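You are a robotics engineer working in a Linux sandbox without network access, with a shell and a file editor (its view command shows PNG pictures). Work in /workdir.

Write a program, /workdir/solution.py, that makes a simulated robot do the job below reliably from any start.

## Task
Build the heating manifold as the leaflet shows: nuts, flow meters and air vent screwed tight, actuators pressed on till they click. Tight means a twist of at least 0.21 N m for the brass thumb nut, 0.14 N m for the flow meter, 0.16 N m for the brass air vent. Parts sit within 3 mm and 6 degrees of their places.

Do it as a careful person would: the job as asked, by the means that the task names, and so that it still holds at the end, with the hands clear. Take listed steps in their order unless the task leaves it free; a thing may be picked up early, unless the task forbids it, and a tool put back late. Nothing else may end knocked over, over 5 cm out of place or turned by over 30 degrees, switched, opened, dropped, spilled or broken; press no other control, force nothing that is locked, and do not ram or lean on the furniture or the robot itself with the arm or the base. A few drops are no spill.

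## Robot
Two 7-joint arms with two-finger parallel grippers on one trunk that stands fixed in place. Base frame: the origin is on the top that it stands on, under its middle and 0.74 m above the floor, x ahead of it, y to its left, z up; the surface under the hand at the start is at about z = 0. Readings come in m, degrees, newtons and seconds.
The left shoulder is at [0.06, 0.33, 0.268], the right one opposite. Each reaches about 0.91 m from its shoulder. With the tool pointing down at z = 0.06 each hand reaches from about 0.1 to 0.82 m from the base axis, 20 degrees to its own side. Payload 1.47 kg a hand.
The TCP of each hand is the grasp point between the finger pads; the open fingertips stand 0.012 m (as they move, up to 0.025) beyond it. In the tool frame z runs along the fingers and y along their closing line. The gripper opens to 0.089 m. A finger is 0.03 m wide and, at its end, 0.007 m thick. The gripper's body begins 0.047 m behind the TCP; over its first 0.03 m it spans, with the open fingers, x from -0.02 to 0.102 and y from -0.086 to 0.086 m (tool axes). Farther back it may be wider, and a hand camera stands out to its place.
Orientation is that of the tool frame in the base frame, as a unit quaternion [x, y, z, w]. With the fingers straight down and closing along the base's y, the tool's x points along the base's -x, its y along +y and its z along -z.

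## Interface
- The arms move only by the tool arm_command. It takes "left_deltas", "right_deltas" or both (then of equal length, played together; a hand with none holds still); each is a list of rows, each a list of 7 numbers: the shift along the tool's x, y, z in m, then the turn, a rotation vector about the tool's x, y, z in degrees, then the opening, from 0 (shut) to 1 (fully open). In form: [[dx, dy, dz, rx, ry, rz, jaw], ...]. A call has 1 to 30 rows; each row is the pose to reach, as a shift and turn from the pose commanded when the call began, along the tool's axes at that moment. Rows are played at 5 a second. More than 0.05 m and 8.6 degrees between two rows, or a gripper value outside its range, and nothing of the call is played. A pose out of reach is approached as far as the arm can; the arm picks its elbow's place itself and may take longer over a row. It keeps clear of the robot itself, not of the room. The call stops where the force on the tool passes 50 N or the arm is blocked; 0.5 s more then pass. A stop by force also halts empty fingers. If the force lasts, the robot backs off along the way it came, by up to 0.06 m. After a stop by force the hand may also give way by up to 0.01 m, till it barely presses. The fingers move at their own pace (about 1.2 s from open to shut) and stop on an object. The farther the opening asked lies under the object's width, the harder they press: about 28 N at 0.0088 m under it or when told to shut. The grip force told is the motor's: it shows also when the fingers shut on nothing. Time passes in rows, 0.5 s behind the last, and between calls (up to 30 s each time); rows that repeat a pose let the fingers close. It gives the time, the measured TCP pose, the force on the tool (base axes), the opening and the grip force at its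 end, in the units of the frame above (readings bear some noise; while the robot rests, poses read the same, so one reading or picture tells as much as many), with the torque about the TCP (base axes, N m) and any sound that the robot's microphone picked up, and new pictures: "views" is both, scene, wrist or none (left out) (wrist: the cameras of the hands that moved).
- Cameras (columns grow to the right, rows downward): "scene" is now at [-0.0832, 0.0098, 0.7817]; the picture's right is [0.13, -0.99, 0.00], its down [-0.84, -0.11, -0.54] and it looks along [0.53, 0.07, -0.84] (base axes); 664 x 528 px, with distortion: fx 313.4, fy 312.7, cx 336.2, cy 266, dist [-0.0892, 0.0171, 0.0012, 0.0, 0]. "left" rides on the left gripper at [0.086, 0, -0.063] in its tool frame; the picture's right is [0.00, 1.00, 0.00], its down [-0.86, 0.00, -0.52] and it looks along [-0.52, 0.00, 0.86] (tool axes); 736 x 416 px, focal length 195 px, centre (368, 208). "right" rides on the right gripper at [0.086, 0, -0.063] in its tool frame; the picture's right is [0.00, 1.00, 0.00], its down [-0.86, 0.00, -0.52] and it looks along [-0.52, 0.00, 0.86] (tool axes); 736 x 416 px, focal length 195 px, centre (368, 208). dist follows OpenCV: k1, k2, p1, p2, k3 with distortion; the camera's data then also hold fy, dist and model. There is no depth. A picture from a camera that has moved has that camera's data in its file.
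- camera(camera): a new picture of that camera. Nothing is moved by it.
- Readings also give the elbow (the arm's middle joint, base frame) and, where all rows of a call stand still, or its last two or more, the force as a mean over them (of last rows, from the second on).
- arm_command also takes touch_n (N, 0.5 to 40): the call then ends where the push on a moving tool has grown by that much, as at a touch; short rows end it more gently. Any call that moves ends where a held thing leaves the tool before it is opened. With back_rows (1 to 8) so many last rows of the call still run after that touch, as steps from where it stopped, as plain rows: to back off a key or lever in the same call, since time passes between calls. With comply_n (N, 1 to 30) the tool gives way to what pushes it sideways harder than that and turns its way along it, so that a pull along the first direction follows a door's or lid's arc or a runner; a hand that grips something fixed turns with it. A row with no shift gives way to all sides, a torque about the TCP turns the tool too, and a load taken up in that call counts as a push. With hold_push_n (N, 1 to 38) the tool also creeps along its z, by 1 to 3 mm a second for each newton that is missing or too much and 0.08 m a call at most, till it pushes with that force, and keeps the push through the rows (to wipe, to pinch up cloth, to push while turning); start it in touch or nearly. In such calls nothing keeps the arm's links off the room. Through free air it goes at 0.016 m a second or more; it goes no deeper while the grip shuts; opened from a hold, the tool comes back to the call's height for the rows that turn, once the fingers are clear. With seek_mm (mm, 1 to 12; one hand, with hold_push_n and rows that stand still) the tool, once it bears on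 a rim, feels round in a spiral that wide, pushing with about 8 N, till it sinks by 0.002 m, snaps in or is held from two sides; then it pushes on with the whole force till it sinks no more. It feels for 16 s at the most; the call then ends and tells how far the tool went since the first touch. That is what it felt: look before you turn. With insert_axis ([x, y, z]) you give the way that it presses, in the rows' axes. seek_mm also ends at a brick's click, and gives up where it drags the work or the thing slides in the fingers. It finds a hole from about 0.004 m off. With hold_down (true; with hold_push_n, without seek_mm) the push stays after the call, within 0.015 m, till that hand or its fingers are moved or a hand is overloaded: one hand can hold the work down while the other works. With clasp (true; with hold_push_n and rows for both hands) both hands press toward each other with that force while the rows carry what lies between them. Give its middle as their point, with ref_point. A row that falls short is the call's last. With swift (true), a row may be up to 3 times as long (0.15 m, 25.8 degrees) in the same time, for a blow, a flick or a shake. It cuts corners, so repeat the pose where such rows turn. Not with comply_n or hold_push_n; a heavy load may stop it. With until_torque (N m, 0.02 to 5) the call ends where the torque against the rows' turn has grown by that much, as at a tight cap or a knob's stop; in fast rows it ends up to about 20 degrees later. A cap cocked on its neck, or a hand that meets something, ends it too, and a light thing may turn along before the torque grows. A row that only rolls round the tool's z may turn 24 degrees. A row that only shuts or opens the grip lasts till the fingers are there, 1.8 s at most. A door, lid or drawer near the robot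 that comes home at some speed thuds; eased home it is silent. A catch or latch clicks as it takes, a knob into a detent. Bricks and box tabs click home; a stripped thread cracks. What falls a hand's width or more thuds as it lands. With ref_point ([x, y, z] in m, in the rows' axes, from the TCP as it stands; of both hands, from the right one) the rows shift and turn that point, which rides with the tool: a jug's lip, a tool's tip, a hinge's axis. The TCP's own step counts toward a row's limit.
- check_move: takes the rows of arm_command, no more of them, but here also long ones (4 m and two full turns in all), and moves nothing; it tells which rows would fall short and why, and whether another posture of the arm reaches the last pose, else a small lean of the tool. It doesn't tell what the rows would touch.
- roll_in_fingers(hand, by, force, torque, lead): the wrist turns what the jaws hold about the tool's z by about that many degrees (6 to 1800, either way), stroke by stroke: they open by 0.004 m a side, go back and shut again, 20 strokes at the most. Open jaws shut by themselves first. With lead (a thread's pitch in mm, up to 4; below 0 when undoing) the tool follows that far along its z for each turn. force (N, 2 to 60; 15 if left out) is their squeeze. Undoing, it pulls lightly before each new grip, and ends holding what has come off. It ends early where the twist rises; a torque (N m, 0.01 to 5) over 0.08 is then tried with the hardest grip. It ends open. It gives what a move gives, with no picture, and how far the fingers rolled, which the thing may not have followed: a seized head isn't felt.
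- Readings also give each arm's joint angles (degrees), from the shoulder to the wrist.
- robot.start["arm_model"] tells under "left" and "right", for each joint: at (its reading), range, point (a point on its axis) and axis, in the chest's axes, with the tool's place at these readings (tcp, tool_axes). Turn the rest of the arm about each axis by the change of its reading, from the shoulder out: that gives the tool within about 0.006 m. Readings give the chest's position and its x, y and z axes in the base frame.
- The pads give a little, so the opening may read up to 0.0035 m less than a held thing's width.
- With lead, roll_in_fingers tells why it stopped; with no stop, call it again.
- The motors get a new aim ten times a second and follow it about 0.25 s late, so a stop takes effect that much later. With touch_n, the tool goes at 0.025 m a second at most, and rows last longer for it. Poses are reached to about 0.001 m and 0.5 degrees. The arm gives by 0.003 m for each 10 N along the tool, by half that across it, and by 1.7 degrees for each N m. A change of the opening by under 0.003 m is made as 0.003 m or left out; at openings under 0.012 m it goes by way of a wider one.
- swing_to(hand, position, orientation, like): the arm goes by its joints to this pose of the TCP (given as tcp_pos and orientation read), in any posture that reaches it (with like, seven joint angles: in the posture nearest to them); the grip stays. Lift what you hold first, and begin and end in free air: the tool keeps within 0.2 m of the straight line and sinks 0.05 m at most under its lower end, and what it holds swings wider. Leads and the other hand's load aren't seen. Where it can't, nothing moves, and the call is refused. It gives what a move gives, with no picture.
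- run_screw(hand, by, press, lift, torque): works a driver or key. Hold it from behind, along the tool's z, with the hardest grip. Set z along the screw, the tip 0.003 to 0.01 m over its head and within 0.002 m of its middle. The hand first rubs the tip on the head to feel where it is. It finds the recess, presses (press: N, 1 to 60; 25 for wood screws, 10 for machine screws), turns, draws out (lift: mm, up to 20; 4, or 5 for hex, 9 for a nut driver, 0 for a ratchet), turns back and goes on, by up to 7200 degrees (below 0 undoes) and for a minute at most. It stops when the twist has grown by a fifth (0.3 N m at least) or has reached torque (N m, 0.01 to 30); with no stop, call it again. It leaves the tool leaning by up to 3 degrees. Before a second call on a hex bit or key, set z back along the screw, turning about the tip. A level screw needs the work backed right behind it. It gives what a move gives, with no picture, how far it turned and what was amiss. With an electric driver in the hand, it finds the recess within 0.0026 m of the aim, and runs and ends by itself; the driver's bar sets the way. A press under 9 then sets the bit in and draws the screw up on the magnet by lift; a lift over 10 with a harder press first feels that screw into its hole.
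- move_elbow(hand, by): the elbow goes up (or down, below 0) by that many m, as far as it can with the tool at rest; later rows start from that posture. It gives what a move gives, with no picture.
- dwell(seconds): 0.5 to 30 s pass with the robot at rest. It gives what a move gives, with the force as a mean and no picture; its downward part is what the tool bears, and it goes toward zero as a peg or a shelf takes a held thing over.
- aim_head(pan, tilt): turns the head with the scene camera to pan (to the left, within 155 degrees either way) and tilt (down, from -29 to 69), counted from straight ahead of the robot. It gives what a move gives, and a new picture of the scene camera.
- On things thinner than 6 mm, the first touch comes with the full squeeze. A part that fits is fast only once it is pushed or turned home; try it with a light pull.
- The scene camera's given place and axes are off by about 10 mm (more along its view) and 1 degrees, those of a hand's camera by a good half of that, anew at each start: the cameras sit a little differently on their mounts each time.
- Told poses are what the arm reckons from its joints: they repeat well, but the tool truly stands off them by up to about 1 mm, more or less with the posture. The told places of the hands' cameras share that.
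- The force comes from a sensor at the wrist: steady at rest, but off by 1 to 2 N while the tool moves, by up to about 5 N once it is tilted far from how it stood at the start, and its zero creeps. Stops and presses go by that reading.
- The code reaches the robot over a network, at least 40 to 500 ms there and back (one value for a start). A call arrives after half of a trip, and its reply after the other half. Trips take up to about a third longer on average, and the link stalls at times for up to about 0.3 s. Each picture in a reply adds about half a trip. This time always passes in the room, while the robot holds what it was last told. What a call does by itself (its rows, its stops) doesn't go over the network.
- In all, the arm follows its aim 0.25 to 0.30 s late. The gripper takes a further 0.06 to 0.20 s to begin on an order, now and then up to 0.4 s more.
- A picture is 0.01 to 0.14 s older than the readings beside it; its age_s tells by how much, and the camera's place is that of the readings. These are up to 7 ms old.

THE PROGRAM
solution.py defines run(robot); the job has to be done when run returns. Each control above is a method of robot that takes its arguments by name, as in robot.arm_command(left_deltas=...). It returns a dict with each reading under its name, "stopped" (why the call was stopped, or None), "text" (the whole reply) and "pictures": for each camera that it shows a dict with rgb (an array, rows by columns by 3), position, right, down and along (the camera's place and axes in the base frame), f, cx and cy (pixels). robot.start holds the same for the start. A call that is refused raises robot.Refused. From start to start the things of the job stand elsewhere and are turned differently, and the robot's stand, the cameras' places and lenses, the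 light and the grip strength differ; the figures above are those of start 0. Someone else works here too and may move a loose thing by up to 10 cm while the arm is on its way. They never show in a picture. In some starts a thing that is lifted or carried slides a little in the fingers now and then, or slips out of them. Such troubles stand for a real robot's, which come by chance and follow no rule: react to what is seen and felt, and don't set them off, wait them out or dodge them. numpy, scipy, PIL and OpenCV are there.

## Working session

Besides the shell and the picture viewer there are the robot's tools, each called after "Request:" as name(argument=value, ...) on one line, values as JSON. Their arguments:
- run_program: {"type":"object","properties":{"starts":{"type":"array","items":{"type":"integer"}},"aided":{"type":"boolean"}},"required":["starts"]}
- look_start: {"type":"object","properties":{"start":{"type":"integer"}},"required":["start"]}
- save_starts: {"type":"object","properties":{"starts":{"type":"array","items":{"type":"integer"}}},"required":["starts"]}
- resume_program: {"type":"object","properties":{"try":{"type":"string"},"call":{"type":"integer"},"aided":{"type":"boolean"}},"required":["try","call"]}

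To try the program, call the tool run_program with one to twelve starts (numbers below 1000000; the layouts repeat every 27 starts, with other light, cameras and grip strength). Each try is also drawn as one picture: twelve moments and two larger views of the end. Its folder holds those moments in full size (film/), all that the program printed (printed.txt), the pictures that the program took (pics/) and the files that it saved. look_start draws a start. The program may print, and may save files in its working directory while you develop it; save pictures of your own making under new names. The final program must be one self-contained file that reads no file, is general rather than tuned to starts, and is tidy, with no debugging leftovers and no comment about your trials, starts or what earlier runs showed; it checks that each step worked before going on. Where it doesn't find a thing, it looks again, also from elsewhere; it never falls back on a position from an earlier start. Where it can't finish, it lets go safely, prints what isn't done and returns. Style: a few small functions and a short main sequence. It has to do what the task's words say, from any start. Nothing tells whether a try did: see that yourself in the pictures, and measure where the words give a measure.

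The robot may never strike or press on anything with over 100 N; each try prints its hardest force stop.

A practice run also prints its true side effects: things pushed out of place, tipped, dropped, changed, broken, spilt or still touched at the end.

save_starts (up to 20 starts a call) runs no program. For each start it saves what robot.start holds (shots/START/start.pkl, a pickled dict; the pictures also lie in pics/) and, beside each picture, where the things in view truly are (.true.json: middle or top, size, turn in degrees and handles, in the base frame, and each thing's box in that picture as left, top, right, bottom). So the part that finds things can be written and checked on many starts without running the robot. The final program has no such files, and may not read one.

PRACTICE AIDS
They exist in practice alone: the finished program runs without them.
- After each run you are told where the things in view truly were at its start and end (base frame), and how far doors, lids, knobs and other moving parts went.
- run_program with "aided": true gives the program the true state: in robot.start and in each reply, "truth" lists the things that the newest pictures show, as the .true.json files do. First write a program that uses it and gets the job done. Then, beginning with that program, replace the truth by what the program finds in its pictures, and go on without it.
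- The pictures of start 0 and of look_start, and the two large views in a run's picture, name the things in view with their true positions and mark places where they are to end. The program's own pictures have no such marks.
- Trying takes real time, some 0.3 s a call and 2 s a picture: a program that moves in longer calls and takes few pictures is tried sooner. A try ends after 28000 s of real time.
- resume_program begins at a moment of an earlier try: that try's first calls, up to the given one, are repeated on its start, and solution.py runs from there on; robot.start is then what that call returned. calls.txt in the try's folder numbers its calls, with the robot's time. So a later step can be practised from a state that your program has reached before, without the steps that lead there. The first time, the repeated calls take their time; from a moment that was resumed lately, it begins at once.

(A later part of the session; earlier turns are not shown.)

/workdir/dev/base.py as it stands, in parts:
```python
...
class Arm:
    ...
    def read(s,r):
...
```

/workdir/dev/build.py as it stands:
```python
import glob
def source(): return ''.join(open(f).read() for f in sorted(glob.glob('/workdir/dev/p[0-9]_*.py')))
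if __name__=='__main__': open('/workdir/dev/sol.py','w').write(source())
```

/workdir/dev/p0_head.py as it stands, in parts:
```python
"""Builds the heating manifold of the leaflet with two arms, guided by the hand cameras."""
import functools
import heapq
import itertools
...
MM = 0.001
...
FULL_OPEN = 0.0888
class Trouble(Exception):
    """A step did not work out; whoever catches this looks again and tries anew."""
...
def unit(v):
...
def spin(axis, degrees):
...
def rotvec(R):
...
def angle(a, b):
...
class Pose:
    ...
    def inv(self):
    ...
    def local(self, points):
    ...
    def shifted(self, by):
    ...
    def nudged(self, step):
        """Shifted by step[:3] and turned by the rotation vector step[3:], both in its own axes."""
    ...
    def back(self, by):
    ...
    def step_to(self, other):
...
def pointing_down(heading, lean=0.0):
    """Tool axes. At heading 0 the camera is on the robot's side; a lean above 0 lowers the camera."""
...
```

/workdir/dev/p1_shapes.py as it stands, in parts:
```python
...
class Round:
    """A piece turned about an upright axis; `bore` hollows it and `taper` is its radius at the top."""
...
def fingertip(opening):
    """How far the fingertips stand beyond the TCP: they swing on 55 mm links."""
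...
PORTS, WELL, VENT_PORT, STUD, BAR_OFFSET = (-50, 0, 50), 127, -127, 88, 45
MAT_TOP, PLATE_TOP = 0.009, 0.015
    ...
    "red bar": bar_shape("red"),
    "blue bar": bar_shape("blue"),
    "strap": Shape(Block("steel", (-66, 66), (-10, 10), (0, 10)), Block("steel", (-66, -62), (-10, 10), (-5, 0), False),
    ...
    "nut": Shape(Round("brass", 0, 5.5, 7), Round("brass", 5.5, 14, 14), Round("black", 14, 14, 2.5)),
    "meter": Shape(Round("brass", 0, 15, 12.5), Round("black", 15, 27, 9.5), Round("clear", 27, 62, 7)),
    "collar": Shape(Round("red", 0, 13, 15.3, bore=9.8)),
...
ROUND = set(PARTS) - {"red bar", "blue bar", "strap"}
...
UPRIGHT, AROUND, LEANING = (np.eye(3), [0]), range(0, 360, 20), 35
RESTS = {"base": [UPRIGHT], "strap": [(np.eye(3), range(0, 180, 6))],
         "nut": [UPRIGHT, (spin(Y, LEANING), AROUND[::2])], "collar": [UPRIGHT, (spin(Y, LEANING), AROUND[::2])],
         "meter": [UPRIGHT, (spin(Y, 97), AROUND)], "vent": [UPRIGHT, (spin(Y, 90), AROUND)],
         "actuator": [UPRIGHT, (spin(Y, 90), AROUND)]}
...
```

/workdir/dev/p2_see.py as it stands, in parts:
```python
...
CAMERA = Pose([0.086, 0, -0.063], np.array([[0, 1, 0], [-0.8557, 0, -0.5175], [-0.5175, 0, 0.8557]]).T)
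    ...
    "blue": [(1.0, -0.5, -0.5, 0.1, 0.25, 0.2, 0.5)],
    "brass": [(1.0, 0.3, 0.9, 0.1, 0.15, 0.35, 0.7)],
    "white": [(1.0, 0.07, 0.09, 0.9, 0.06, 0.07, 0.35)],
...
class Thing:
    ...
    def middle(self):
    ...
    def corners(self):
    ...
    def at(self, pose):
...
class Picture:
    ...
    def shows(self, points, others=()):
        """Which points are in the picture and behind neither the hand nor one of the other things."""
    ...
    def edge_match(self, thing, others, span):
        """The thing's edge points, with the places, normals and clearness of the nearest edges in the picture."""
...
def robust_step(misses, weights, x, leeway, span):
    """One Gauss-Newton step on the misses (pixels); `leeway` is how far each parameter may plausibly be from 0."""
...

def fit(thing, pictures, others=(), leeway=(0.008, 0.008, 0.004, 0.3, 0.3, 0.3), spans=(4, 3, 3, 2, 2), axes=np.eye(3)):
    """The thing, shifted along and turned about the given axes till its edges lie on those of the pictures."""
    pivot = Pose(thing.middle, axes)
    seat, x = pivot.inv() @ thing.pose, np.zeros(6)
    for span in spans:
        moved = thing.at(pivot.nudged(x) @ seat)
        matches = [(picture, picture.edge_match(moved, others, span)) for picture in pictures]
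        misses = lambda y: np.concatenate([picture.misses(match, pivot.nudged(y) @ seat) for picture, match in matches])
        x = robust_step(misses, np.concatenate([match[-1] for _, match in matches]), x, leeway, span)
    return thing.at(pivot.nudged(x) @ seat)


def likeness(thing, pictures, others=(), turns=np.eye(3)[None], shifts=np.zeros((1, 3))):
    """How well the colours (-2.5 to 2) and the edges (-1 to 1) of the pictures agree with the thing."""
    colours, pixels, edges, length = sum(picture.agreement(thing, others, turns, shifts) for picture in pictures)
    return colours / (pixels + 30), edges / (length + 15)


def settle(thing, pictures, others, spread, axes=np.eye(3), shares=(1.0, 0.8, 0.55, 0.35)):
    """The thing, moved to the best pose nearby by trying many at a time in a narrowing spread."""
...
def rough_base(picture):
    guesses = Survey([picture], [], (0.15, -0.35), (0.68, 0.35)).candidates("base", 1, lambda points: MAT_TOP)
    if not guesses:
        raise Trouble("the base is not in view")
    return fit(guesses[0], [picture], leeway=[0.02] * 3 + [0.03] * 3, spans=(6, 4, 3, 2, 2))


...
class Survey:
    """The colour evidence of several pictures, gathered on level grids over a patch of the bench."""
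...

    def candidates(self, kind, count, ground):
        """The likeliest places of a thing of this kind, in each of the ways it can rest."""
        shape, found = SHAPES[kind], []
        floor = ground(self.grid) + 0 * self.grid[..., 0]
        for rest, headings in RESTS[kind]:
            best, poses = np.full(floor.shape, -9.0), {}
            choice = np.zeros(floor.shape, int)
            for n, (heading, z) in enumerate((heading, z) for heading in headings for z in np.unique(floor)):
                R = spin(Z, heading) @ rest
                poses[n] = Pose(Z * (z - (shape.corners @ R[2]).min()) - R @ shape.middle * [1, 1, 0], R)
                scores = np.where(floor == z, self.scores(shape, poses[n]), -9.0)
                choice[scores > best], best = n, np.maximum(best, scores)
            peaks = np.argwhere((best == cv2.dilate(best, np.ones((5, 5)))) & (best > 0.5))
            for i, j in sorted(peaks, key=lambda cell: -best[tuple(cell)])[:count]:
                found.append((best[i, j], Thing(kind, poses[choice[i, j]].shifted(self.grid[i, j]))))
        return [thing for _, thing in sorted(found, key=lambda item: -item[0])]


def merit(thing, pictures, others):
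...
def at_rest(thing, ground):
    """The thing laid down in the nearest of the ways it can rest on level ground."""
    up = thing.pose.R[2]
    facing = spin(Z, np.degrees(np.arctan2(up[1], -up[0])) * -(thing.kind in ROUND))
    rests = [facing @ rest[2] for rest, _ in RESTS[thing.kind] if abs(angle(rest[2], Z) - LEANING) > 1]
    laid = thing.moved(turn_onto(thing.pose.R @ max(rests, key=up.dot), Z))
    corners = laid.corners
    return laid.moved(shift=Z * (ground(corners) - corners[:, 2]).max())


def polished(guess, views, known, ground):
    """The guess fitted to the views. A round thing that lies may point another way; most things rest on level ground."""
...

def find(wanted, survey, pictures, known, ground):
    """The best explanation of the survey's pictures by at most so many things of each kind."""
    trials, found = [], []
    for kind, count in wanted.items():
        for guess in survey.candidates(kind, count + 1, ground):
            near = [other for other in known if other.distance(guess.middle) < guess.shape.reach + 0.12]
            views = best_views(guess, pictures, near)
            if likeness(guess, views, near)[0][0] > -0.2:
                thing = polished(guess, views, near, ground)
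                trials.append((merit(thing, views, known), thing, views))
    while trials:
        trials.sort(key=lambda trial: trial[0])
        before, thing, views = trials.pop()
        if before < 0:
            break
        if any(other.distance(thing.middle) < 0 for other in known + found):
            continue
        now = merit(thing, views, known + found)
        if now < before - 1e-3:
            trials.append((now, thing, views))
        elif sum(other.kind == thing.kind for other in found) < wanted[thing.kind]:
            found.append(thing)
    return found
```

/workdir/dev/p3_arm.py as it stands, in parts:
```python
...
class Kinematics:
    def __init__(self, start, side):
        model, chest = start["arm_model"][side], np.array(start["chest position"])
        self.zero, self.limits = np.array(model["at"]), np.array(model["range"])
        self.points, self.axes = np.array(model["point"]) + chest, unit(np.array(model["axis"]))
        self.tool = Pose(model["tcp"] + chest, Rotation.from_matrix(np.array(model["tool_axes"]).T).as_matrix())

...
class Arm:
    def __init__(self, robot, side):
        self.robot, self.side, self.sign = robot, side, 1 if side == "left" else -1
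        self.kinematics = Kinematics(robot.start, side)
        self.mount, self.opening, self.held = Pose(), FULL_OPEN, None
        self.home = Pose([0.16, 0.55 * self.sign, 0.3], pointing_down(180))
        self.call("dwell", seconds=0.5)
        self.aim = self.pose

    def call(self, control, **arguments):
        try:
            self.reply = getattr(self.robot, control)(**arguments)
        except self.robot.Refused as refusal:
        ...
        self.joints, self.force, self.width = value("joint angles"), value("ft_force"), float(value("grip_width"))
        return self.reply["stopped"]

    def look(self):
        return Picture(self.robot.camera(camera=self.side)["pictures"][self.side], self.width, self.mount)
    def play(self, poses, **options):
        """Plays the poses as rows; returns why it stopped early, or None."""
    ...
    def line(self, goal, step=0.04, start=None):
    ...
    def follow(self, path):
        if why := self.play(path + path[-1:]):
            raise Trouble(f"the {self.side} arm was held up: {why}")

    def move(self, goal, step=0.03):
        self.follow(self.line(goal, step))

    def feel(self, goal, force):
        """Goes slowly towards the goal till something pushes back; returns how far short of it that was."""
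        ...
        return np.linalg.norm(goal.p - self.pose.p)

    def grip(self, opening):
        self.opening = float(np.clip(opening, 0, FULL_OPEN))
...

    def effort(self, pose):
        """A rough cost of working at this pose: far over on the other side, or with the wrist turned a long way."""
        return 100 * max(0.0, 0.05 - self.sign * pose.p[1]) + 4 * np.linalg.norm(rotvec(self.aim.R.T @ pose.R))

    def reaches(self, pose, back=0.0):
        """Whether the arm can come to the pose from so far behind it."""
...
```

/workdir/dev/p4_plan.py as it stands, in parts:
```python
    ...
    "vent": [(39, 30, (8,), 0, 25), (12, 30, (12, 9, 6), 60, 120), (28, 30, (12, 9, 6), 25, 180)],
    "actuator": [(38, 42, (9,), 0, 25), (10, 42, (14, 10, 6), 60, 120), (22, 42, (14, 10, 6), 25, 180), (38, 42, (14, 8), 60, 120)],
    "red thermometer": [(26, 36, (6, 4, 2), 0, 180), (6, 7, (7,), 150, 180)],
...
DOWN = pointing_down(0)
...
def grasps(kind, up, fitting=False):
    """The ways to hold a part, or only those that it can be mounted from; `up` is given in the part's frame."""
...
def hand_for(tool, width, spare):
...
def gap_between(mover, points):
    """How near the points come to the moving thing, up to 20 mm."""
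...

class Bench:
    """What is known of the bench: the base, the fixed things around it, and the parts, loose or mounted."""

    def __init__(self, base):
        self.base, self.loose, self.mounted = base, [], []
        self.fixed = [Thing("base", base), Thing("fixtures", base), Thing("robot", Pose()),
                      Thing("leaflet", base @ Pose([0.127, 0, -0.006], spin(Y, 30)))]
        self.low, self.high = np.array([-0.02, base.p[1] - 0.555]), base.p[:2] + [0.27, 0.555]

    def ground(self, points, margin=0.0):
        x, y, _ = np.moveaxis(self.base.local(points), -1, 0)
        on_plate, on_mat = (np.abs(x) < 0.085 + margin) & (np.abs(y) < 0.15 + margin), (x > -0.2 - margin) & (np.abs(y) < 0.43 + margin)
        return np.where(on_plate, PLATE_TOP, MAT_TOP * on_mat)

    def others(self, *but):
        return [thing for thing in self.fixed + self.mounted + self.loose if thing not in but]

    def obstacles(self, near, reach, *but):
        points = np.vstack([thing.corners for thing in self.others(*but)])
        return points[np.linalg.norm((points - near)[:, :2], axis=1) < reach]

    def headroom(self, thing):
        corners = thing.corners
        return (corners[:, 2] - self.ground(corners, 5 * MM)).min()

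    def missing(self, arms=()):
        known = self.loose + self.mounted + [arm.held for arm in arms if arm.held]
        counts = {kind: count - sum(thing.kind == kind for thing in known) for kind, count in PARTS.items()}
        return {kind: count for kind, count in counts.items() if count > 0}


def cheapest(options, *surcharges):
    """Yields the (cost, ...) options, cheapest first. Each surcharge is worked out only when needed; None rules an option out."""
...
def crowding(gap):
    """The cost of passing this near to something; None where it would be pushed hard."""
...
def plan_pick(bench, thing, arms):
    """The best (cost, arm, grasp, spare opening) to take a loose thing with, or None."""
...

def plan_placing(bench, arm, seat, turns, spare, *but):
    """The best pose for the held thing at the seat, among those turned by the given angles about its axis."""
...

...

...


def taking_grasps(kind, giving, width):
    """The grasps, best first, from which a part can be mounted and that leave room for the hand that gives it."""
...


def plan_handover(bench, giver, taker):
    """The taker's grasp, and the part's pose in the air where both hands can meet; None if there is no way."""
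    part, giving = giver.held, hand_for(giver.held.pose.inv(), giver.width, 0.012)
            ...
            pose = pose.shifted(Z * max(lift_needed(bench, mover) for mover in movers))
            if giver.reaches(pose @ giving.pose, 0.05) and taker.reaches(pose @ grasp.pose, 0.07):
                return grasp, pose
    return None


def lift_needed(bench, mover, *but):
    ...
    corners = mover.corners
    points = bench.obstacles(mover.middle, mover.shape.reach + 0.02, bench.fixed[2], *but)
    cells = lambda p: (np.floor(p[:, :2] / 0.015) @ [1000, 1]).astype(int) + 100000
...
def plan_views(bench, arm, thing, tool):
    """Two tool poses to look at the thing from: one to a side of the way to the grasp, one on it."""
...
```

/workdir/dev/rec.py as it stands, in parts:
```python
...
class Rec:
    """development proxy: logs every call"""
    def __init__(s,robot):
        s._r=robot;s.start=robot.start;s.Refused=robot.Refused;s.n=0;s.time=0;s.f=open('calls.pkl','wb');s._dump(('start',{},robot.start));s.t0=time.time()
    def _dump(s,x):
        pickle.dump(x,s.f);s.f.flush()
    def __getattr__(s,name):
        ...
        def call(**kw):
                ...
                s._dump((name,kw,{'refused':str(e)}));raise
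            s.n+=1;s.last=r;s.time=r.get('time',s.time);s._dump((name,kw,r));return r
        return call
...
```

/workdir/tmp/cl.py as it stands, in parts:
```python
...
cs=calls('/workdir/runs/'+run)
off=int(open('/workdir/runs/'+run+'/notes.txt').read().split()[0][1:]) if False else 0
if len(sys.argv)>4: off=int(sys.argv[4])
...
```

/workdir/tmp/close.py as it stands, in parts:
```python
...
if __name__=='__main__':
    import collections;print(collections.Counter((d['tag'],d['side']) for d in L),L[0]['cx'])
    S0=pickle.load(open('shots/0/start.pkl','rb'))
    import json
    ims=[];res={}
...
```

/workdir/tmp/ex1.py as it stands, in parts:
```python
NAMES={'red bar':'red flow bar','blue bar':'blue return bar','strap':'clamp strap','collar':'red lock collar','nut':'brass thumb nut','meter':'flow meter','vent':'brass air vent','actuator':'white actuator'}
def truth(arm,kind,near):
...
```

```bash
cd /workdir; cp -r dev dev_ctx3a; python3 - <<'EOF'
p='dev/p0_head.py';s=open(p).read()
s=s.replace("import functools\n","import collections\nimport functools\n")
open(p,'w').write(s)

p='dev/p1_shapes.py';s=open(p).read()
s=s.replace('''Round("clear", 27, 62, 7)),''','''Round("clear", 27, 62, 7)),''')
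s+='''
# Further ways in which a part may lie once it has been dropped.
UPSIDE_DOWN, ON_EDGE = (spin(Y, 180), [0]), (spin(Y, 90), AROUND[::2])
TUMBLED = {"nut": [UPSIDE_DOWN, ON_EDGE], "collar": [ON_EDGE], "actuator": [UPSIDE_DOWN],
           "strap": [(spin(X, roll), range(0, span, 6)) for roll, span in ((90, 360), (180, 180))]}


# ---------------------------------------------------------------- the leaflet

Seat = collections.namedtuple("Seat", "kind support x y z turn", defaults=[0])
LEAFLET = [
    [Seat("red bar", "base", 45, 0, 46, -90), Seat("blue bar", "base", -45, 0, 46, -90)],
    [Seat("strap", "base", 0, y, 62.5) for y in (STUD, -STUD)],
    [Seat("nut", "base", 0, y, 72.5) for y in (STUD, -STUD)],
    [Seat("meter", "red bar", x, 0, 20) for x in PORTS],
    [Seat("collar", "red bar", x, 0, 34.5) for x in PORTS],
    [Seat("vent", "red bar", VENT_PORT, 0, 20)],
    [Seat("actuator", "blue bar", x, 0, 20) for x in PORTS],
    [Seat(colour + " thermometer", colour + " bar", WELL, 0, 18) for colour in ("red", "blue")],
]

# How a part goes on: the heights (mm) over its final place at which it meets the rim of its seat and at which it
# rests once it has slid on; for a thread, the pitch (mm) and the twist (N m) that counts as tight.
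Joint = collections.namedtuple("Joint", "rim rest pitch tight", defaults=[0, 0, 0])
JOINTS = {"red bar": Joint(20), "blue bar": Joint(20), "strap": Joint(25.5), "nut": Joint(15.5, 5.5, 1.0, 0.21),
          "meter": Joint(10, 5, 1.5, 0.14), "collar": Joint(48), "vent": Joint(10, 5, 1.5, 0.16), "actuator": Joint(10, 2),
          "red thermometer": Joint(19), "blue thermometer": Joint(19)}
'''
open(p,'w').write(s)

p='dev/p2_see.py';s=open(p).read()
s=s.replace('''"brass": [(1.0, 0.3, 0.9, 0.1, 0.15, 0.35, 0.7)],''','''"brass": [(0.85, 0.3, 0.9, 0.1, 0.15, 0.35, 0.7), (0.15, 0.05, 0.3, 1.1, 0.08, 0.2, 0.3)],''')
old=s[s.index('def fit(thing'):s.index('def likeness')]
new='''def align(things, pictures, others, pivot, leeway, spans, focus=np.inf):
    """The motion about the pivot that lays the things' edges on those of the pictures; edges within the focus count most."""
    x = np.zeros(6)
    motion = lambda y: pivot.nudged(y) @ pivot.inv()
    for span in spans:
        moved = [thing.at(motion(x) @ thing.pose) for thing in things]
        matches = [(picture, thing, picture.edge_match(now, [*others, *(other for other in moved if other is not now)], span))
                   for picture in pictures for thing, now in zip(things, moved)]
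        misses = lambda y: np.concatenate([picture.misses(match, motion(y) @ thing.pose) for picture, thing, match in matches])
        weights = [match[-1] / (1 + (np.linalg.norm(thing.pose(match[0]) - pivot.p, axis=1) / focus) ** 2) for _, thing, match in matches]
        x = robust_step(misses, np.concatenate(weights), x, leeway, span)
    return motion(x)


def fit(thing, pictures, others=(), leeway=(0.008, 0.008, 0.004, 0.3, 0.3, 0.3), spans=(4, 3, 3, 2, 2), axes=np.eye(3)):
    """The thing, shifted along and turned about the given axes till its edges lie on those of the pictures."""
    return thing.at(align([thing], pictures, others, Pose(thing.middle, axes), leeway, spans) @ thing.pose)


'''
s=s.replace(old,new)
s=s.replace('''.candidates("base", 1, lambda points: MAT_TOP)''','''.candidates("base", RESTS["base"], 1, lambda points: MAT_TOP)''')
s=s.replace('''    def candidates(self, kind, count, ground):
        """The likeliest places of a thing of this kind, in each of the ways it can rest."""''','''    def candidates(self, kind, rests, count, ground):
        """The likeliest places of a thing of this kind, in each of the given ways to rest."""''')
s=s.replace("for rest, headings in RESTS[kind]:\n            best","for rest, headings in rests:\n            best")
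s=s.replace("for rest, _ in RESTS[thing.kind] if abs","for rest, _ in RESTS[thing.kind] + TUMBLED.get(thing.kind, []) if abs")
s=s.replace('''def find(wanted, survey, pictures, known, ground):''','''def find(wanted, survey, pictures, known, ground, tumbled):''')
s=s.replace("survey.candidates(kind, count + 1, ground):","survey.candidates(kind, RESTS[kind] + TUMBLED.get(kind, []) * tumbled, count + 1, ground):")
open(p,'w').write(s)

p='dev/p3_arm.py';s=open(p).read()
s=s.replace('''        self.mount, self.opening, self.held = Pose(), FULL_OPEN, None
''','''        self.mount, self.opening = Pose(), FULL_OPEN
        self.held, self.held_width, self.fits = None, 0.0, False
        self.snaps, self.failed = 0, []
''')
s=s.replace('''        return self.reply["stopped"]

    def look''','''        self.snaps += any(sound in self.reply.get("heard", "") for sound in ("snap", "click"))
        return self.reply["stopped"]

    def look''')
s=s.replace('''        if why := self.play(path + path[-1:]):
            raise Trouble(f"the {self.side} arm was held up: {why}")
''','''        if why := self.play(path + path[-1:]):
            self.check_grip()
            self.failed.append(path[-1])
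            raise Trouble(f"the {self.side} arm was held up: {why}")
''')
old=s[s.index('    def feel('):s.index('    def grip(')]
new='''    def feel(self, goal, force, step=0.004):
        """Goes slowly towards the goal till something pushes back; returns how far short of it that was."""
        self.play(self.line(goal, step) + [goal], touch_n=force)
        self.check_grip()
        return np.linalg.norm(goal.p - self.pose.p)

    def check_grip(self):
        if self.held and self.width < self.held_width - 5 * MM:
            kind, self.held = self.held.kind, None
            raise Trouble(f"the {kind} slipped out")

'''
s=s.replace(old,new)
s=s.replace('''        """A rough cost of working at this pose: far over on the other side, or with the wrist turned a long way."""
        return 100 * max(0.0, 0.05 - self.sign * pose.p[1]) + 4 * np.linalg.norm(rotvec(self.aim.R.T @ pose.R))''','''        """A rough cost of working at this pose: far over on the other side, turned a long way, or where it failed before."""
        failures = sum(np.linalg.norm(pose.p - old.p) < 0.03 and (pose.R * old.R).sum() > 2.85 for old in self.failed)
        return 100 * max(0.0, 0.05 - self.sign * pose.p[1]) + 4 * np.linalg.norm(rotvec(self.aim.R.T @ pose.R)) + 60 * failures''')
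open(p,'w').write(s)

p='dev/p4_plan.py';s=open(p).read()
old=s[s.index('class Bench:'):s.index('    def obstacles(')]
new='''class Bench:
    """What is known of the bench: the fixed things, the base, and the parts, loose or mounted (by their seats)."""

    def __init__(self, base):
        self.origin, self.base, self.loose, self.mounted = base, Thing("base", base), [], {}
        self.robot = Thing("robot", Pose())
        self.fixed = [self.robot, Thing("fixtures", base), Thing("leaflet", base @ Pose([0.127, 0, -0.006], spin(Y, 30)))]
        self.low, self.high = np.array([-0.02, base.p[1] - 0.555]), base.p[:2] + [0.27, 0.555]

    def on_plate(self, points, margin=0.0):
        return (np.abs(self.base.pose.local(points)[..., :2]) < np.array([0.085, 0.15]) + margin).all(-1)

    def ground(self, points, margin=0.0):
        x, y, _ = np.moveaxis(self.origin.local(points), -1, 0)
        return np.where(self.on_plate(points, margin), PLATE_TOP, MAT_TOP * ((x > -0.2 - margin) & (np.abs(y) < 0.43 + margin)))

    @property
    def assembly(self):
        return [self.base, *self.mounted.values()]

    def place_of(self, seat, above=0.0):
        """The pose of a part on this seat, or so many mm above it."""
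        support = next(thing for thing in self.assembly if thing.kind == seat.support)
        return support.pose @ Pose(np.array([seat.x, seat.y, seat.z + above]) * MM, spin(Z, seat.turn))

    def others(self, *but):
        return [thing for thing in self.fixed + self.assembly + self.loose if thing not in but]

'''
s=s.replace(old,new)
s=s.replace("known = self.loose + self.mounted + [","known = self.loose + self.assembly + [")
s=s.replace("bench.fixed[2]","bench.robot")
old=s[s.index('def plan_placing('):s.index('def taking_grasps')]
new='''def plan_approach(bench, arm, place, tool, width, turns, *but):
    """Of the given turns of a part about its axis at this place, the pose that suits the hand best; `tool` is in the part's frame."""
    points, options = bench.obstacles(place.p, 0.25, *but), []
    for turn in turns:
        goal = place @ Pose(R=spin(Z, turn))
        options.append((arm.effort(goal @ tool), goal))

    def awkwardness(goal):
        hand = hand_for(goal @ tool, width, 0.010)
        cost = crowding(gap_between(hand, points))
        return cost if cost is not None and bench.headroom(hand) > MM and arm.reaches(hand.pose, 0.05) else None

    for _, goal in cheapest(options, awkwardness):
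        return goal
    raise Trouble(f"there is no room for the {arm.side} hand")


def plan_laying_down(bench, arm):
    """A pose for the held part on the mat, in the open and near the middle."""
    points, options = bench.obstacles(bench.origin.p, 1), []
    spots = bench.origin([[x, y, 0.03] for x in np.arange(-0.165, 0.07, 0.025) for y in np.arange(-0.375, 0.38, 0.025)])
    room = np.array([np.linalg.norm((points - spot)[:, :2], axis=1).min() for spot in spots])
    costs = 1500 * np.maximum(0, 0.075 - room) + 40 * np.abs(spots[:, 1]) + 1000 * bench.on_plate(spots)
    for k, heading in itertools.product(np.argsort(costs)[:25], range(0, 360, 45)):
        thing = arm.held.at(Pose(R=pointing_down(heading)) @ arm.held.pose)
        thing = at_rest(thing.moved(shift=spots[k] - thing.middle), bench.ground)
        options.append((costs[k] + arm.effort(thing.pose @ arm.held.pose.inv()), thing))

    def awkwardness(thing):
        hand = hand_for(thing.pose @ arm.held.pose.inv(), arm.width, 0.012)
        cost = crowding(min(gap_between(hand, points), gap_between(thing, points) - 4 * MM))
        return cost if cost is not None and arm.reaches(hand.pose, 0.05) else None

    for _, thing in cheapest(options, awkwardness):
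        return thing
    raise Trouble(f"there is no room to lay the {arm.held.kind} down")


'''
s=s.replace(old,new)
s=s.replace('''            if giver.reaches(pose @ giving.pose, 0.05) and taker.reaches(pose @ grasp.pose, 0.07):
                return grasp, pose
    return None''','''            if giver.reaches(pose @ giving.pose, 0.05) and taker.reaches(pose @ grasp.pose, 0.07):
                return grasp, pose
    raise Trouble(f"the {part.kind} cannot be passed to the other hand")''')
s=s.replace("where both hands can meet; None if there is no way.","where both hands can meet.")
open(p,'w').write(s)
EOF
cat > dev/p5_work.py <<'EOF'


# ---------------------------------------------------------------- looking and handling

def note(*words):
    pass


def eye_at(x, y, z, heading, lean):
    """The tool pose that puts the camera at this place."""
    R = pointing_down(heading, lean)
    return Pose(np.array([x, y, z]) - R @ CAMERA.p, R)


class Cell:
    """Both arms at the bench."""

    def __init__(self, robot):
        self.arms = [Arm(robot, "left"), Arm(robot, "right")]
        self.bench, self.busy, self.dropped = None, self.arms[0], False

    def other(self, arm):
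        return self.arms[arm is self.arms[0]]

    def go(self, arm, goal):
        """Takes the hand to the goal, over everything on the way."""
        sweep = [hand_for(Pose(R=pose.R), arm.width, 0).corners for pose in (arm.aim, goal)]
        sweep = np.vstack(sweep + [Pose(R=pose.R)(arm.held.corners) for pose in (arm.aim, goal) if arm.held])
        low = sweep[sweep[:, 2] < sweep[:, 2].min() + 0.08]
        points = self.bench.obstacles(goal.p, 2, self.bench.robot)
        way = (goal.p - arm.aim.p)[:2]
        offsets = (points - arm.aim.p)[:, :2]
        aside = np.linalg.norm(offsets - np.clip(offsets @ way / (way @ way + 1e-9), 0, 1)[:, None] * way, axis=1)
        top = points[aside < np.linalg.norm(low[:, :2], axis=1).max() + 0.02, 2].max(initial=PLATE_TOP)
        near = np.linalg.norm(way) < 0.02 and np.linalg.norm(rotvec(arm.aim.R.T @ goal.R)) < 0.3
        arm.travel(goal, 0.0 if near else top + 0.025 - low[:, 2].min())

    def park(self, arm):
        if np.linalg.norm(arm.aim.p - arm.home.p) > 0.02:
            arm.travel(arm.home, arm.home.p[2])

    def use(self, arm):
        self.park(self.other(arm))
        self.busy = arm
        return arm

    # ------------------------------------------------------------ looking

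    def calibrate(self):
        """Each hand camera looks at the base from four sides; returns these pictures."""
        taken, bases, centre = [], [], np.array([0.4, 0.02])
        for arm in self.arms:
            pictures, arm.mount = [], Pose()
            for x, y, heading, lean in ((-0.11, 0, 0, 0), (-0.02, 0.08, -90, 12), (0.05, 0, -180, 18), (-0.02, -0.08, -270, 18)):
                self.use(arm).travel(eye_at(centre[0] + x, centre[1] + arm.sign * y, 0.26, heading * arm.sign, lean))
                pictures.append(arm.look())
                centre = rough_base(pictures[0]).pose.p[:2]
            arm.mount, base, miss = calibrate(pictures)
            note(arm.side, "base", base.p / MM, np.degrees(rotvec(base.R)[2]), "miss", miss, arm.mount.p / MM)
            if miss > 0.8:
                raise Trouble("the base was not seen clearly")
            for picture in pictures:
                picture.camera = picture.told @ arm.mount
            taken += pictures
            bases.append(base)
        self.bench = Bench(bases[0].nudged(bases[0].step_to(bases[1]) / 2))
        return taken

    def survey(self, pictures=(), shift=0.0):
        """Looks over the whole bench for the loose parts."""
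        pictures = list(pictures)
        for arm in (self.busy, self.other(self.busy)):
            for x, y, heading in ((0.17, 0.09, 0), (0.27, 0.27, -90), (0.17, 0.5, -45), (0.33, 0.44, -90), (0.5, 0.45, -90), (0.47, 0.25, -90)):
                view = eye_at(x + shift, arm.sign * y + shift, 0.27, heading * arm.sign, 12)
                if arm.reaches(view):
                    self.use(arm).travel(view, 0.22)
                    pictures.append(arm.look())
        self.bench.loose = []
        self.search(pictures, self.bench.low, self.bench.high)
        note("found", *(seen(thing) for thing in self.bench.loose), self.bench.missing(self.arms))

    def search(self, pictures, low, high):
        """Looks in the pictures for the parts whose places are not known."""
        bench = self.bench
        for bars, cell in ((True, 6 * MM), (False, 3 * MM)):
            while wanted := {kind: count for kind, count in bench.missing(self.arms).items() if ("bar" in kind) == bars}:
                survey = Survey(pictures, bench.others(), np.maximum(low, bench.low), np.minimum(high, bench.high), cell)
                found = find(wanted, survey, pictures, bench.others(), bench.ground, self.dropped)
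                bench.loose += found
                if not found:
                    break

    def look_at(self, arm, thing, tool):
        """Two close pictures of a thing, on the way to this pose of the tool."""
        arm.opening, pictures = FULL_OPEN, []
        for view in plan_views(self.bench, arm, thing, tool):
            self.go(arm, view)
            pictures.append(arm.look())
        return pictures

    def refresh(self, pictures, centre, reach):
        """Brings the loose parts around the centre up to date; someone may have moved them."""
        bench = self.bench
        for old in sorted(bench.loose, key=lambda thing: thing.distance(centre)):
            others, distance = bench.others(old), old.distance(centre)
            clear = distance < 0.1 and all(picture.shows(old.corners, others).mean() > 0.7 for picture in pictures)
            if distance <= 0 or clear and (distance < 0.06 or merit(old, pictures, others) < 0):
                new = polished(old, pictures, others, bench.ground)
                bench.loose.remove(old)
                if merit(new, pictures, others) > 0:
                    bench.loose.append(new)
                else:
                    note("gone", seen(old), likeness(new, pictures, others))
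        self.search(pictures, centre[:2] - reach, centre[:2] + reach)

    def track(self, pictures, near, *others):
        """Finds where the assembly stands now, as its plate is loose on the mat."""
        bench = self.bench
        things = [thing for thing in bench.assembly if thing.distance(near) < 0.06 or thing.kind == "base"]
        others = [*others, *bench.others(*things)]
        motion = align(things, pictures, others, Pose(near), (0.004, 0.004, 1e-5, 1e-5, 1e-5, 0.015), (6, 4, 3, 2, 2), 0.07)
        for thing in bench.assembly:
            thing.pose = motion @ thing.pose
        note("track", (motion(near) - near)[:2] / MM, np.degrees(rotvec(motion.R)[2]), "base", bench.base.pose.p[:2] / MM,
             *(likeness(thing, pictures, bench.others(thing)) for thing in things[:3]))

    # ------------------------------------------------------------ handling

    def pick(self, kinds):
        """Takes the loose part of these kinds that is the easiest to take; returns the arm that holds it."""
        bench = self.bench
        for _ in range(4):
            plans = [(plan, thing) for thing in bench.loose if thing.kind in kinds and (plan := plan_pick(bench, thing, self.arms))]
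            if not plans:
                break
            (_, arm, grasp, _), thing = min(plans, key=lambda item: item[0][0] - 1000 * bench.on_plate(item[1].middle))
            self.refresh(self.look_at(self.use(arm), thing, thing.pose @ grasp.pose), thing.middle, 0.15 + thing.shape.reach)
            for same in bench.loose:
                if same.kind == thing.kind and np.linalg.norm(same.middle - thing.middle) < 0.025 and (plan := plan_pick(bench, same, [arm])):
                    self.take(same, *plan[1:])
                    return arm
        raise Trouble(f"no {' or '.join(kinds)} was found that can be taken")

    def take(self, thing, arm, grasp, spare):
        tool = thing.pose @ grasp.pose
        note("take", seen(thing), arm.side, "tool", angle(tool.axis, -Z), "cost", grasp.cost, "spare", spare)
        arm.opening = min(grasp.width + spare, FULL_OPEN)
        self.go(arm, tool.back(0.055))
        self.close_on(arm, thing, grasp)
        self.bench.loose.remove(thing)
        arm.move(arm.aim.shifted(Z * 0.01), 0.005)
        arm.move(arm.aim.shifted(Z * 0.02).back(0.04), 0.02)
        self.check_hold(arm, arm.look())

    def close_on(self, arm, thing, grasp):
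        tool = thing.pose @ grasp.pose
        short = arm.feel(tool, 7)
        if short < max(grasp.bite - MM, 2 * MM):
            arm.grip(grasp.width - 0.011)
            if abs(arm.width - grasp.width + 0.5 * MM) < 3 * MM:
                arm.held = thing.at(grasp.pose.back(tool.axis @ (tool.p - arm.pose.p)).inv())
                arm.held_width, arm.fits = arm.width, grasp.fits
                return
        arm.failed.append(tool)
        raise Trouble(f"the fingers did not close on the {thing.kind} ({short:.4f} m short, {arm.width:.4f} m open)")

    def check_hold(self, arm, picture):
        """Makes sure that the part still sits in the fingers as it was taken."""
        arm.check_grip()
        thing = arm.held.at(picture.tool @ arm.held.pose)
        note("hold", seen(thing), likeness(thing, [picture]), arm.width / MM)
        record("hold", thing, arm)

    def hand_over(self, giver):
        """Passes the part to the other hand, so that it is held in a way from which it can be mounted."""
        taker = self.other(giver)
        grasp, pose = plan_handover(self.bench, giver, taker)
        self.go(giver, pose @ giver.held.pose.inv())
        taker.opening = min(grasp.width + 0.016, FULL_OPEN)
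        taker.travel((pose @ grasp.pose).back(0.07), taker.aim.p[2])
        taker.move((pose @ grasp.pose).back(0.04))
        pictures, hands = [giver.look(), taker.look()], [hand_for(arm.pose, arm.width, 0) for arm in self.arms]
        expected = giver.held.at(giver.pose @ giver.held.pose)
        record("pass", expected, giver)
        swing = min(0.06, 0.002 / expected.shape.reach)
        thing = settle(expected, pictures, hands, (0.002, 0.0005, 0.002, 0.005, swing, 0.005), giver.pose.R)
        thing = fit(thing, pictures, hands, (0.002, 0.001, 0.002, 0.005, swing, 0.005), (3, 2, 2), giver.pose.R)
        note("pass", seen(expected), "->", seen(thing), likeness(thing, pictures, hands))
        taker.move((thing.pose @ grasp.pose).back(0.04))
        self.close_on(taker, thing, grasp)
        note("forces", taker.force)
        giver.let_go(0.016)
        self.use(taker)
        self.check_hold(taker, taker.look())
        return taker

    def fetch(self, kinds):
        """Gets a part of these kinds into a hand, ready to be mounted; returns that arm."""
        arm = next((arm for arm in self.arms if arm.held), None) or self.pick(kinds)
        checkpoint(self, "p")
        arm = arm if arm.fits else self.hand_over(arm)
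        checkpoint(self, "h")
        return arm

    def lay_down(self, arm):
        thing = plan_laying_down(self.bench, self.use(arm))
        tool = thing.pose @ arm.held.pose.inv()
        self.go(arm, tool.shifted(Z * 0.025))
        arm.feel(tool.shifted(Z * -0.006), 4)
        self.bench.loose.append(thing)
        arm.let_go()
        note("laid down", seen(thing))

    def recover(self):
        """Brings the hands into the clear, lays down what they hold, and looks for what has gone astray."""
        for arm in sorted(self.arms, key=lambda arm: bool(arm.held)):
            arm.take_stock()
            if arm.held:
                arm.move(arm.aim.shifted(Z * 0.055), 0.01)
                self.lay_down(arm)
            elif np.linalg.norm(arm.aim.p - arm.home.p) > 0.02:
                arm.let_go(rise=0.04)
        if self.bench.missing(self.arms):
            self.dropped = True
            arm = self.use(self.busy)
            spot = Thing("nut", Pose([*arm.trouble_at[:2], 0.02]))
            self.refresh(self.look_at(arm, spot, Pose(R=arm.aim.R)), spot.middle, 0.2)
EOF
cat > dev/p6_job.py <<'EOF'


# ---------------------------------------------------------------- the job

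def slide_on(cell, arm, seat):
    """Brings the held part over its seat and feels it down past the rim."""
    bench, joint, tool = cell.bench, JOINTS[seat.kind], arm.held.pose.inv()
    turns = range(0, 360, 15) if seat.kind in ROUND else (0, 180) if seat.kind == "strap" else (0,)
    grip = bench.place_of(seat, joint.rest).inv() @ plan_approach(bench, arm, bench.place_of(seat, joint.rest), tool, arm.width, turns) @ tool
    over = lambda height, offset=0.0: (bench.place_of(seat, height) @ grip).shifted(offset * MM)
    height = lambda: (arm.pose.p - over(0).p)[2] / MM
    cell.go(arm, over(joint.rim + 14))
    picture = arm.look()
    cell.check_hold(arm, picture)
    cell.track([picture], bench.place_of(seat).p, arm.held.at(picture.tool @ arm.held.pose))

    def poke(offset, force):
        up = min(height() + 4, joint.rim + 6)
        arm.follow(arm.line(arm.aim.shifted(Z * max(0, up - height()) * MM)) + [over(up, offset)])
        arm.feel(over(joint.rest - 6, offset), force, 0.003)
        note("poke", np.round(offset * X + 0.0, 1) if np.isscalar(offset) else offset[:2], height(), (arm.pose.p - over(0).p)[:2] / MM, arm.force)
        return height()

    drop = joint.rim - joint.rest
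    limit = poke(5 * unit(over(0).R[:, 1] * [1, 1, 0]), 3) - 0.55 * drop if drop < 9 else joint.rest + 6
    for offset in [0 * X] + [1.5 * spin(Z, heading) @ X for heading in (0, 180, 90, 270)]:
        if poke(offset, 8) < limit:
            return
    poke(0 * X, 4)
    arm.play([arm.aim] * 10, hold_push_n=8, seek_mm=5, insert_axis=(-arm.aim.R[2]).tolist())
    note("sought", height(), (arm.pose.p - over(0).p)[:2] / MM, tail(arm))
    if height() > limit:
        raise Trouble(f"the {seat.kind} did not slide onto its seat")


def tail(arm):
    return arm.reply["text"].split("head pan")[1][20:130]


def place(cell, seats):
    """Puts a part on one of the seats; returns that seat."""
    arm = cell.fetch(sorted({seat.kind for seat in seats}))
    seat = next(seat for seat in seats if seat.kind == arm.held.kind)
    slide_on(cell, arm, seat)
    cell.bench.mounted[seat] = Thing(seat.kind, cell.bench.place_of(seat, JOINTS[seat.kind].rest))
    arm.let_go(0.010)
    checkpoint(cell, "s")
    return seat


def confirm(cell, arm, seat):
    """Looks whether the part sits on its seat; if not, it counts as loose again."""
    bench = cell.bench
    part = bench.mounted[seat]
    pictures = cell.look_at(arm, part, arm.aim)
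    del bench.mounted[seat]
    cell.track(pictures, part.middle, part)
    others = bench.others()
    expected = part.at(bench.place_of(seat, JOINTS[seat.kind].rest))
    record("confirm", expected, arm)
    leeway = (0.001, 0.004, 1e-5, 1e-5, 1e-5, 0.003) if "bar" in seat.kind else (0.0005, 0.0005, 0.0005, 1e-5, 1e-5, 0.1 * (seat.kind == "strap") + 1e-5)
    seated = fit(expected, pictures, others, leeway)
    best = polished(seated, pictures, others, bench.ground)
    off = expected.pose.step_to(seated.pose)
    note("confirm", seen(seated), off[:3] / MM, np.degrees(off[5]), likeness(seated, pictures, others), merit(seated, pictures, others) * 100,
         "best", (best.middle - seated.middle) / MM, angle(best.pose.axis, Z), merit(best, pictures, others) * 100)
    if merit(seated, pictures, others) < 0 or np.linalg.norm(off[:2]) > 2.2 * MM or abs(off[5]) > np.radians(4.5):
        bench.loose += [best] * int(merit(best, pictures, others) > 0)
        raise Trouble(f"the {seat.kind} does not sit on its seat")
    bench.mounted[seat] = seated if "bar" in seat.kind else expected


def reach_over(cell, arm, part, tool, width):
    """Brings the hand over a mounted part, turned so that it has room; returns the tool's pose at the part."""
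    goal = plan_approach(cell.bench, arm, part.pose, tool, width, range(0, 360, 15), part) @ tool
    cell.go(arm, goal.back(0.05))
    return goal


def tighten(cell, arm, seat):
    """Screws the part down till it holds well over the twist that counts as tight, twice in a row."""
    part, joint = cell.bench.mounted[seat], JOINTS[seat.kind]
    grasp = min(grasps(seat.kind, Z, True), key=lambda grasp: grasp.cost)
    arm.opening = grasp.width + 0.012
    if arm.feel(reach_over(cell, arm, part, grasp.pose, grasp.width), 7) > 2 * MM:
        raise Trouble(f"the fingers did not get round the {seat.kind}")
    travel, rolled, holds = 360 * joint.rest / joint.pitch, 0.0, 0
    while holds < 2 and rolled < 2 * travel:
        why = arm.call("roll_in_fingers", hand=arm.side, by=min(travel, 1800), force=20, torque=1.6 * joint.tight, lead=joint.pitch)
        arm.aim, arm.opening = arm.pose, arm.width
        note("roll", arm.pose.p / MM, tail(arm))
        rolled += arm.reply["fingers rolled"]
        holds = holds + 1 if why and "torque" in why else 0
        if why and not holds:
            break
    arm.let_go(0.004)
    if holds < 2:
        raise Trouble(f"the {seat.kind} did not get tight")


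def click_on(cell, arm, seat):
    """Presses on the part's top with the shut fingers, harder and harder, till it clicks."""
    part, before = cell.bench.mounted[seat], arm.snaps
    arm.opening = 0.014
    tool = Pose(Z * (part.shape.corners[:, 2].max() + fingertip(arm.opening)), DOWN)
    arm.feel(reach_over(cell, arm, part, tool, arm.opening).back(-0.008), 5)
    for force in (18, 26, 32, 38):
        if arm.snaps == before:
            arm.play([arm.aim] * 6, hold_push_n=force)
            note("press", force, arm.pose.p / MM, arm.force, tail(arm))
    arm.move(arm.aim.back(0.04), 0.01)
    if arm.snaps == before:
        raise Trouble(f"the {seat.kind} did not click")


def secure(cell, seat):
    """Checks the part on its seat and makes it fast."""
    arm = cell.busy
    confirm(cell, arm, seat)
    if JOINTS[seat.kind].pitch:
        tighten(cell, arm, seat)
    elif seat.kind == "actuator":
        click_on(cell, arm, seat)
    if JOINTS[seat.kind].rest:
        cell.bench.mounted[seat].pose = cell.bench.place_of(seat)


def build(cell, done):
    """Goes through the leaflet's steps in their order, adding each finished seat to `done`."""
    for step in LEAFLET:
        troubles, shaken = 0, False
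        while todo := [seat for seat in step if seat not in done]:
            try:
                if shaken:
                    cell.recover()
                    if not any(thing.kind == seat.kind for seat in todo for thing in cell.bench.loose) and not cell.bench.mounted.keys() & todo:
                        cell.survey(shift=0.02 * (troubles % 3 - 1))
                shaken = False
                checkpoint(cell, len(done))
                seat = next((seat for seat in todo if seat in cell.bench.mounted), None) or place(cell, todo)
                secure(cell, seat)
                done.append(seat)
            except Trouble as trouble:
                note("TROUBLE", trouble)
                cell.busy.trouble_at = cell.busy.pose.p
                troubles, shaken = troubles + 1, True
                if troubles > PATIENCE:
                    raise


PATIENCE = 3


def run(robot):
    cell, done = Cell(robot), []
    try:
        if not restore(cell, done):
            cell.survey(cell.calibrate())
        build(cell, done)
    except Trouble as trouble:
        print(f"Stopped: {trouble}.")
        print("Not done:", ", ".join(seat.kind for step in LEAFLET for seat in step if seat not in done))
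        return
    for arm in cell.arms:
        cell.park(arm)
EOF
python3 - <<'EOF'
p='/workdir/dev/p3_arm.py';s=open(p).read()
s=s.replace('''    def effort(self''','''    def let_go(self, spare=0.012, rise=0.06):
        """Opens the fingers by so much and draws back along them."""
        self.held = None
        self.grip(self.width + spare)
        self.move(self.aim.back(rise), 0.02)

    def take_stock(self):
        """After something went wrong: where the hand stands, and whether it still holds its part."""
        self.call("dwell", seconds=1.0)
        self.aim = self.pose
        if self.width < self.held_width - 5 * MM:
            self.held = None

    def effort(self''')
open(p,'w').write(s)
EOF
cat > dev/harness.py <<'EOF'
"""development wrapper: runs the built source with call logging and notes"""
import sys,time,traceback,pickle,numpy as np
sys.path.insert(0,'/workdir/dev')
from rec import Rec
import build
NAMES={'red bar':'red flow bar','blue bar':'blue return bar','strap':'clamp strap','collar':'red lock collar','nut':'brass thumb nut','meter':'flow meter','vent':'brass air vent','actuator':'white actuator'}
def launch(robot,entry='run',extra='',resume=None):
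    src=build.source()+extra;open('src.py','w').write(src)
    g={'__name__':'sol'};exec(compile(src,'src.py','exec'),g)
    robot=Rec(robot);f=open('notes.txt','w');rf=open('records.pkl','wb')
    def fmt(w):
        if isinstance(w,(np.ndarray,tuple)):
            try: a=np.ravel(w).astype(float);return str(np.round(a,2 if np.abs(a).max()<2 else 1).tolist()).replace(' ','')
            except Exception: pass
        return '%.3g'%w if isinstance(w,float) else str(w).replace('\n',' | ')
    def note(*words): f.write('[%d %.0fs] '%(robot.n,robot.time)+' '.join(map(fmt,words))+'\n');f.flush()
    def seen(t):
        tilt=g['angle'](t.pose.axis,g['Z']);out='%s(%d,%d,%d|%d)'%(t.kind,*np.round(t.middle*1000),round(tilt))
        ts=[u for u in robot.truth if u['name']==NAMES.get(t.kind,t.kind) and np.linalg.norm(u['centre']-t.middle)<0.03]
        if ts:
            u=min(ts,key=lambda u:np.linalg.norm(u['centre']-t.middle));mid=(t.corners.min(0)+t.corners.max(0))/2 if False else t.middle
            out+='{%.1f,%.1f,%.1f|%d}'%(*((u['centre']-mid)*1000),round(u['tilt']-tilt))
        return out
    P=lambda q:(q.p,q.R);T=lambda ts:[(t.kind,*P(t.pose)) for t in ts]
    def snapshot(cell):
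        b=cell.bench
        return dict(n=robot.n,model=robot.start['arm_model'],chest=robot.start['chest position'],origin=P(b.origin),base=P(b.base.pose),loose=T(b.loose),
            mounted={tuple(s):T([t])[0] for s,t in b.mounted.items()},busy=cell.arms.index(cell.busy),dropped=cell.dropped,done=[tuple(s) for s in DONE[0]],
            arms=[dict(mount=P(a.mount),opening=a.opening,width=a.width,held=a.held and (a.held.kind,*P(a.held.pose),a.held_width,a.fits)) for a in cell.arms])
    cur=[0];DONE=[[]];CELL=[None]
    def record(label,thing,arm):
        pickle.dump(dict(snapshot(CELL[0]),label=label,thing=T([thing])[0],side=arm.side,index=robot.index),rf);rf.flush()
    def checkpoint(cell,k):
        if isinstance(k,int): cur[0]=k;note('=== step',k)
        pickle.dump(snapshot(cell),open('state_%d.pkl'%robot.n,'wb'))
    st=pickle.load(open('/workdir/runs/%s/state_%s.pkl'%resume,'rb')) if resume else None
    if st: robot.start=dict(robot.start,arm_model=st['model']);robot.start['chest position']=st['chest'];robot.n=st['n']
    def restore(cell,done):
        DONE[0]=done;CELL[0]=cell
        if not st: return False
        load(g,cell,st);done+=[g['Seat'](*s) for s in st['done']]
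        return True
    g.update(checkpoint=checkpoint,restore=restore,note=note,seen=seen,record=record,ROBOT=robot)
    try: g[entry](robot)
    except Exception:
        note('EXC',traceback.format_exc());print(traceback.format_exc()[-200:])
    note('end real %.0f cpu %.0f'%(time.time()-robot.t0,time.process_time()))
def load(g,cell,st):
    Pose,Thing=g['Pose'],g['Thing'];b=cell.bench=g['Bench'](Pose(*st['origin']));b.base.pose=Pose(*st['base'])
    b.loose=[Thing(k,Pose(p,R)) for k,p,R in st['loose']];b.mounted={g['Seat'](*s):Thing(k,Pose(p,R)) for s,(k,p,R) in st['mounted'].items()}
    for a,d in zip(cell.arms,st['arms']):
        a.mount=Pose(*d['mount']);a.opening=d['opening'];h=d['held'];a.held,a.held_width,a.fits=(Thing(h[0],Pose(h[1],h[2])),h[3],h[4]) if h else (None,0,False)
    if cell.arms: cell.busy=cell.arms[st['busy']]
    cell.dropped=st['dropped']
EOF
python3 - <<'EOF'
p='/workdir/dev/rec.py';s=open(p).read()
s=s.replace("s.n=0;s.time=0;","s.n=0;s.time=0;s.truth=[];s.index=-1;")
s=s.replace("        pickle.dump(x,s.f);s.f.flush()","        pickle.dump(x,s.f);s.f.flush();s.index+=1")
s=s.replace("s.n+=1;s.last=r;","s.n+=1;s.last=r;s.truth=([t for t in r['truth']]+[t for t in s.truth if not any(u['name']==t['name'] and np.linalg.norm(np.subtract(u['centre'],t['centre']))<0.035 for u in r['truth'])])[:60] if name=='camera' and r.get('truth') else s.truth;")
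open(p,'w').write(s)
EOF
python3 -c "
import sys;sys.path.insert(0,'dev');import build;exec(build.source())"; pip list 2>/dev/null | grep -i -e flake -e lint; df -h /workdir | tail -1; du -sh runs
```

```text
/dev/vda        252G  2.1G   80G   3% /
548M	runs
```

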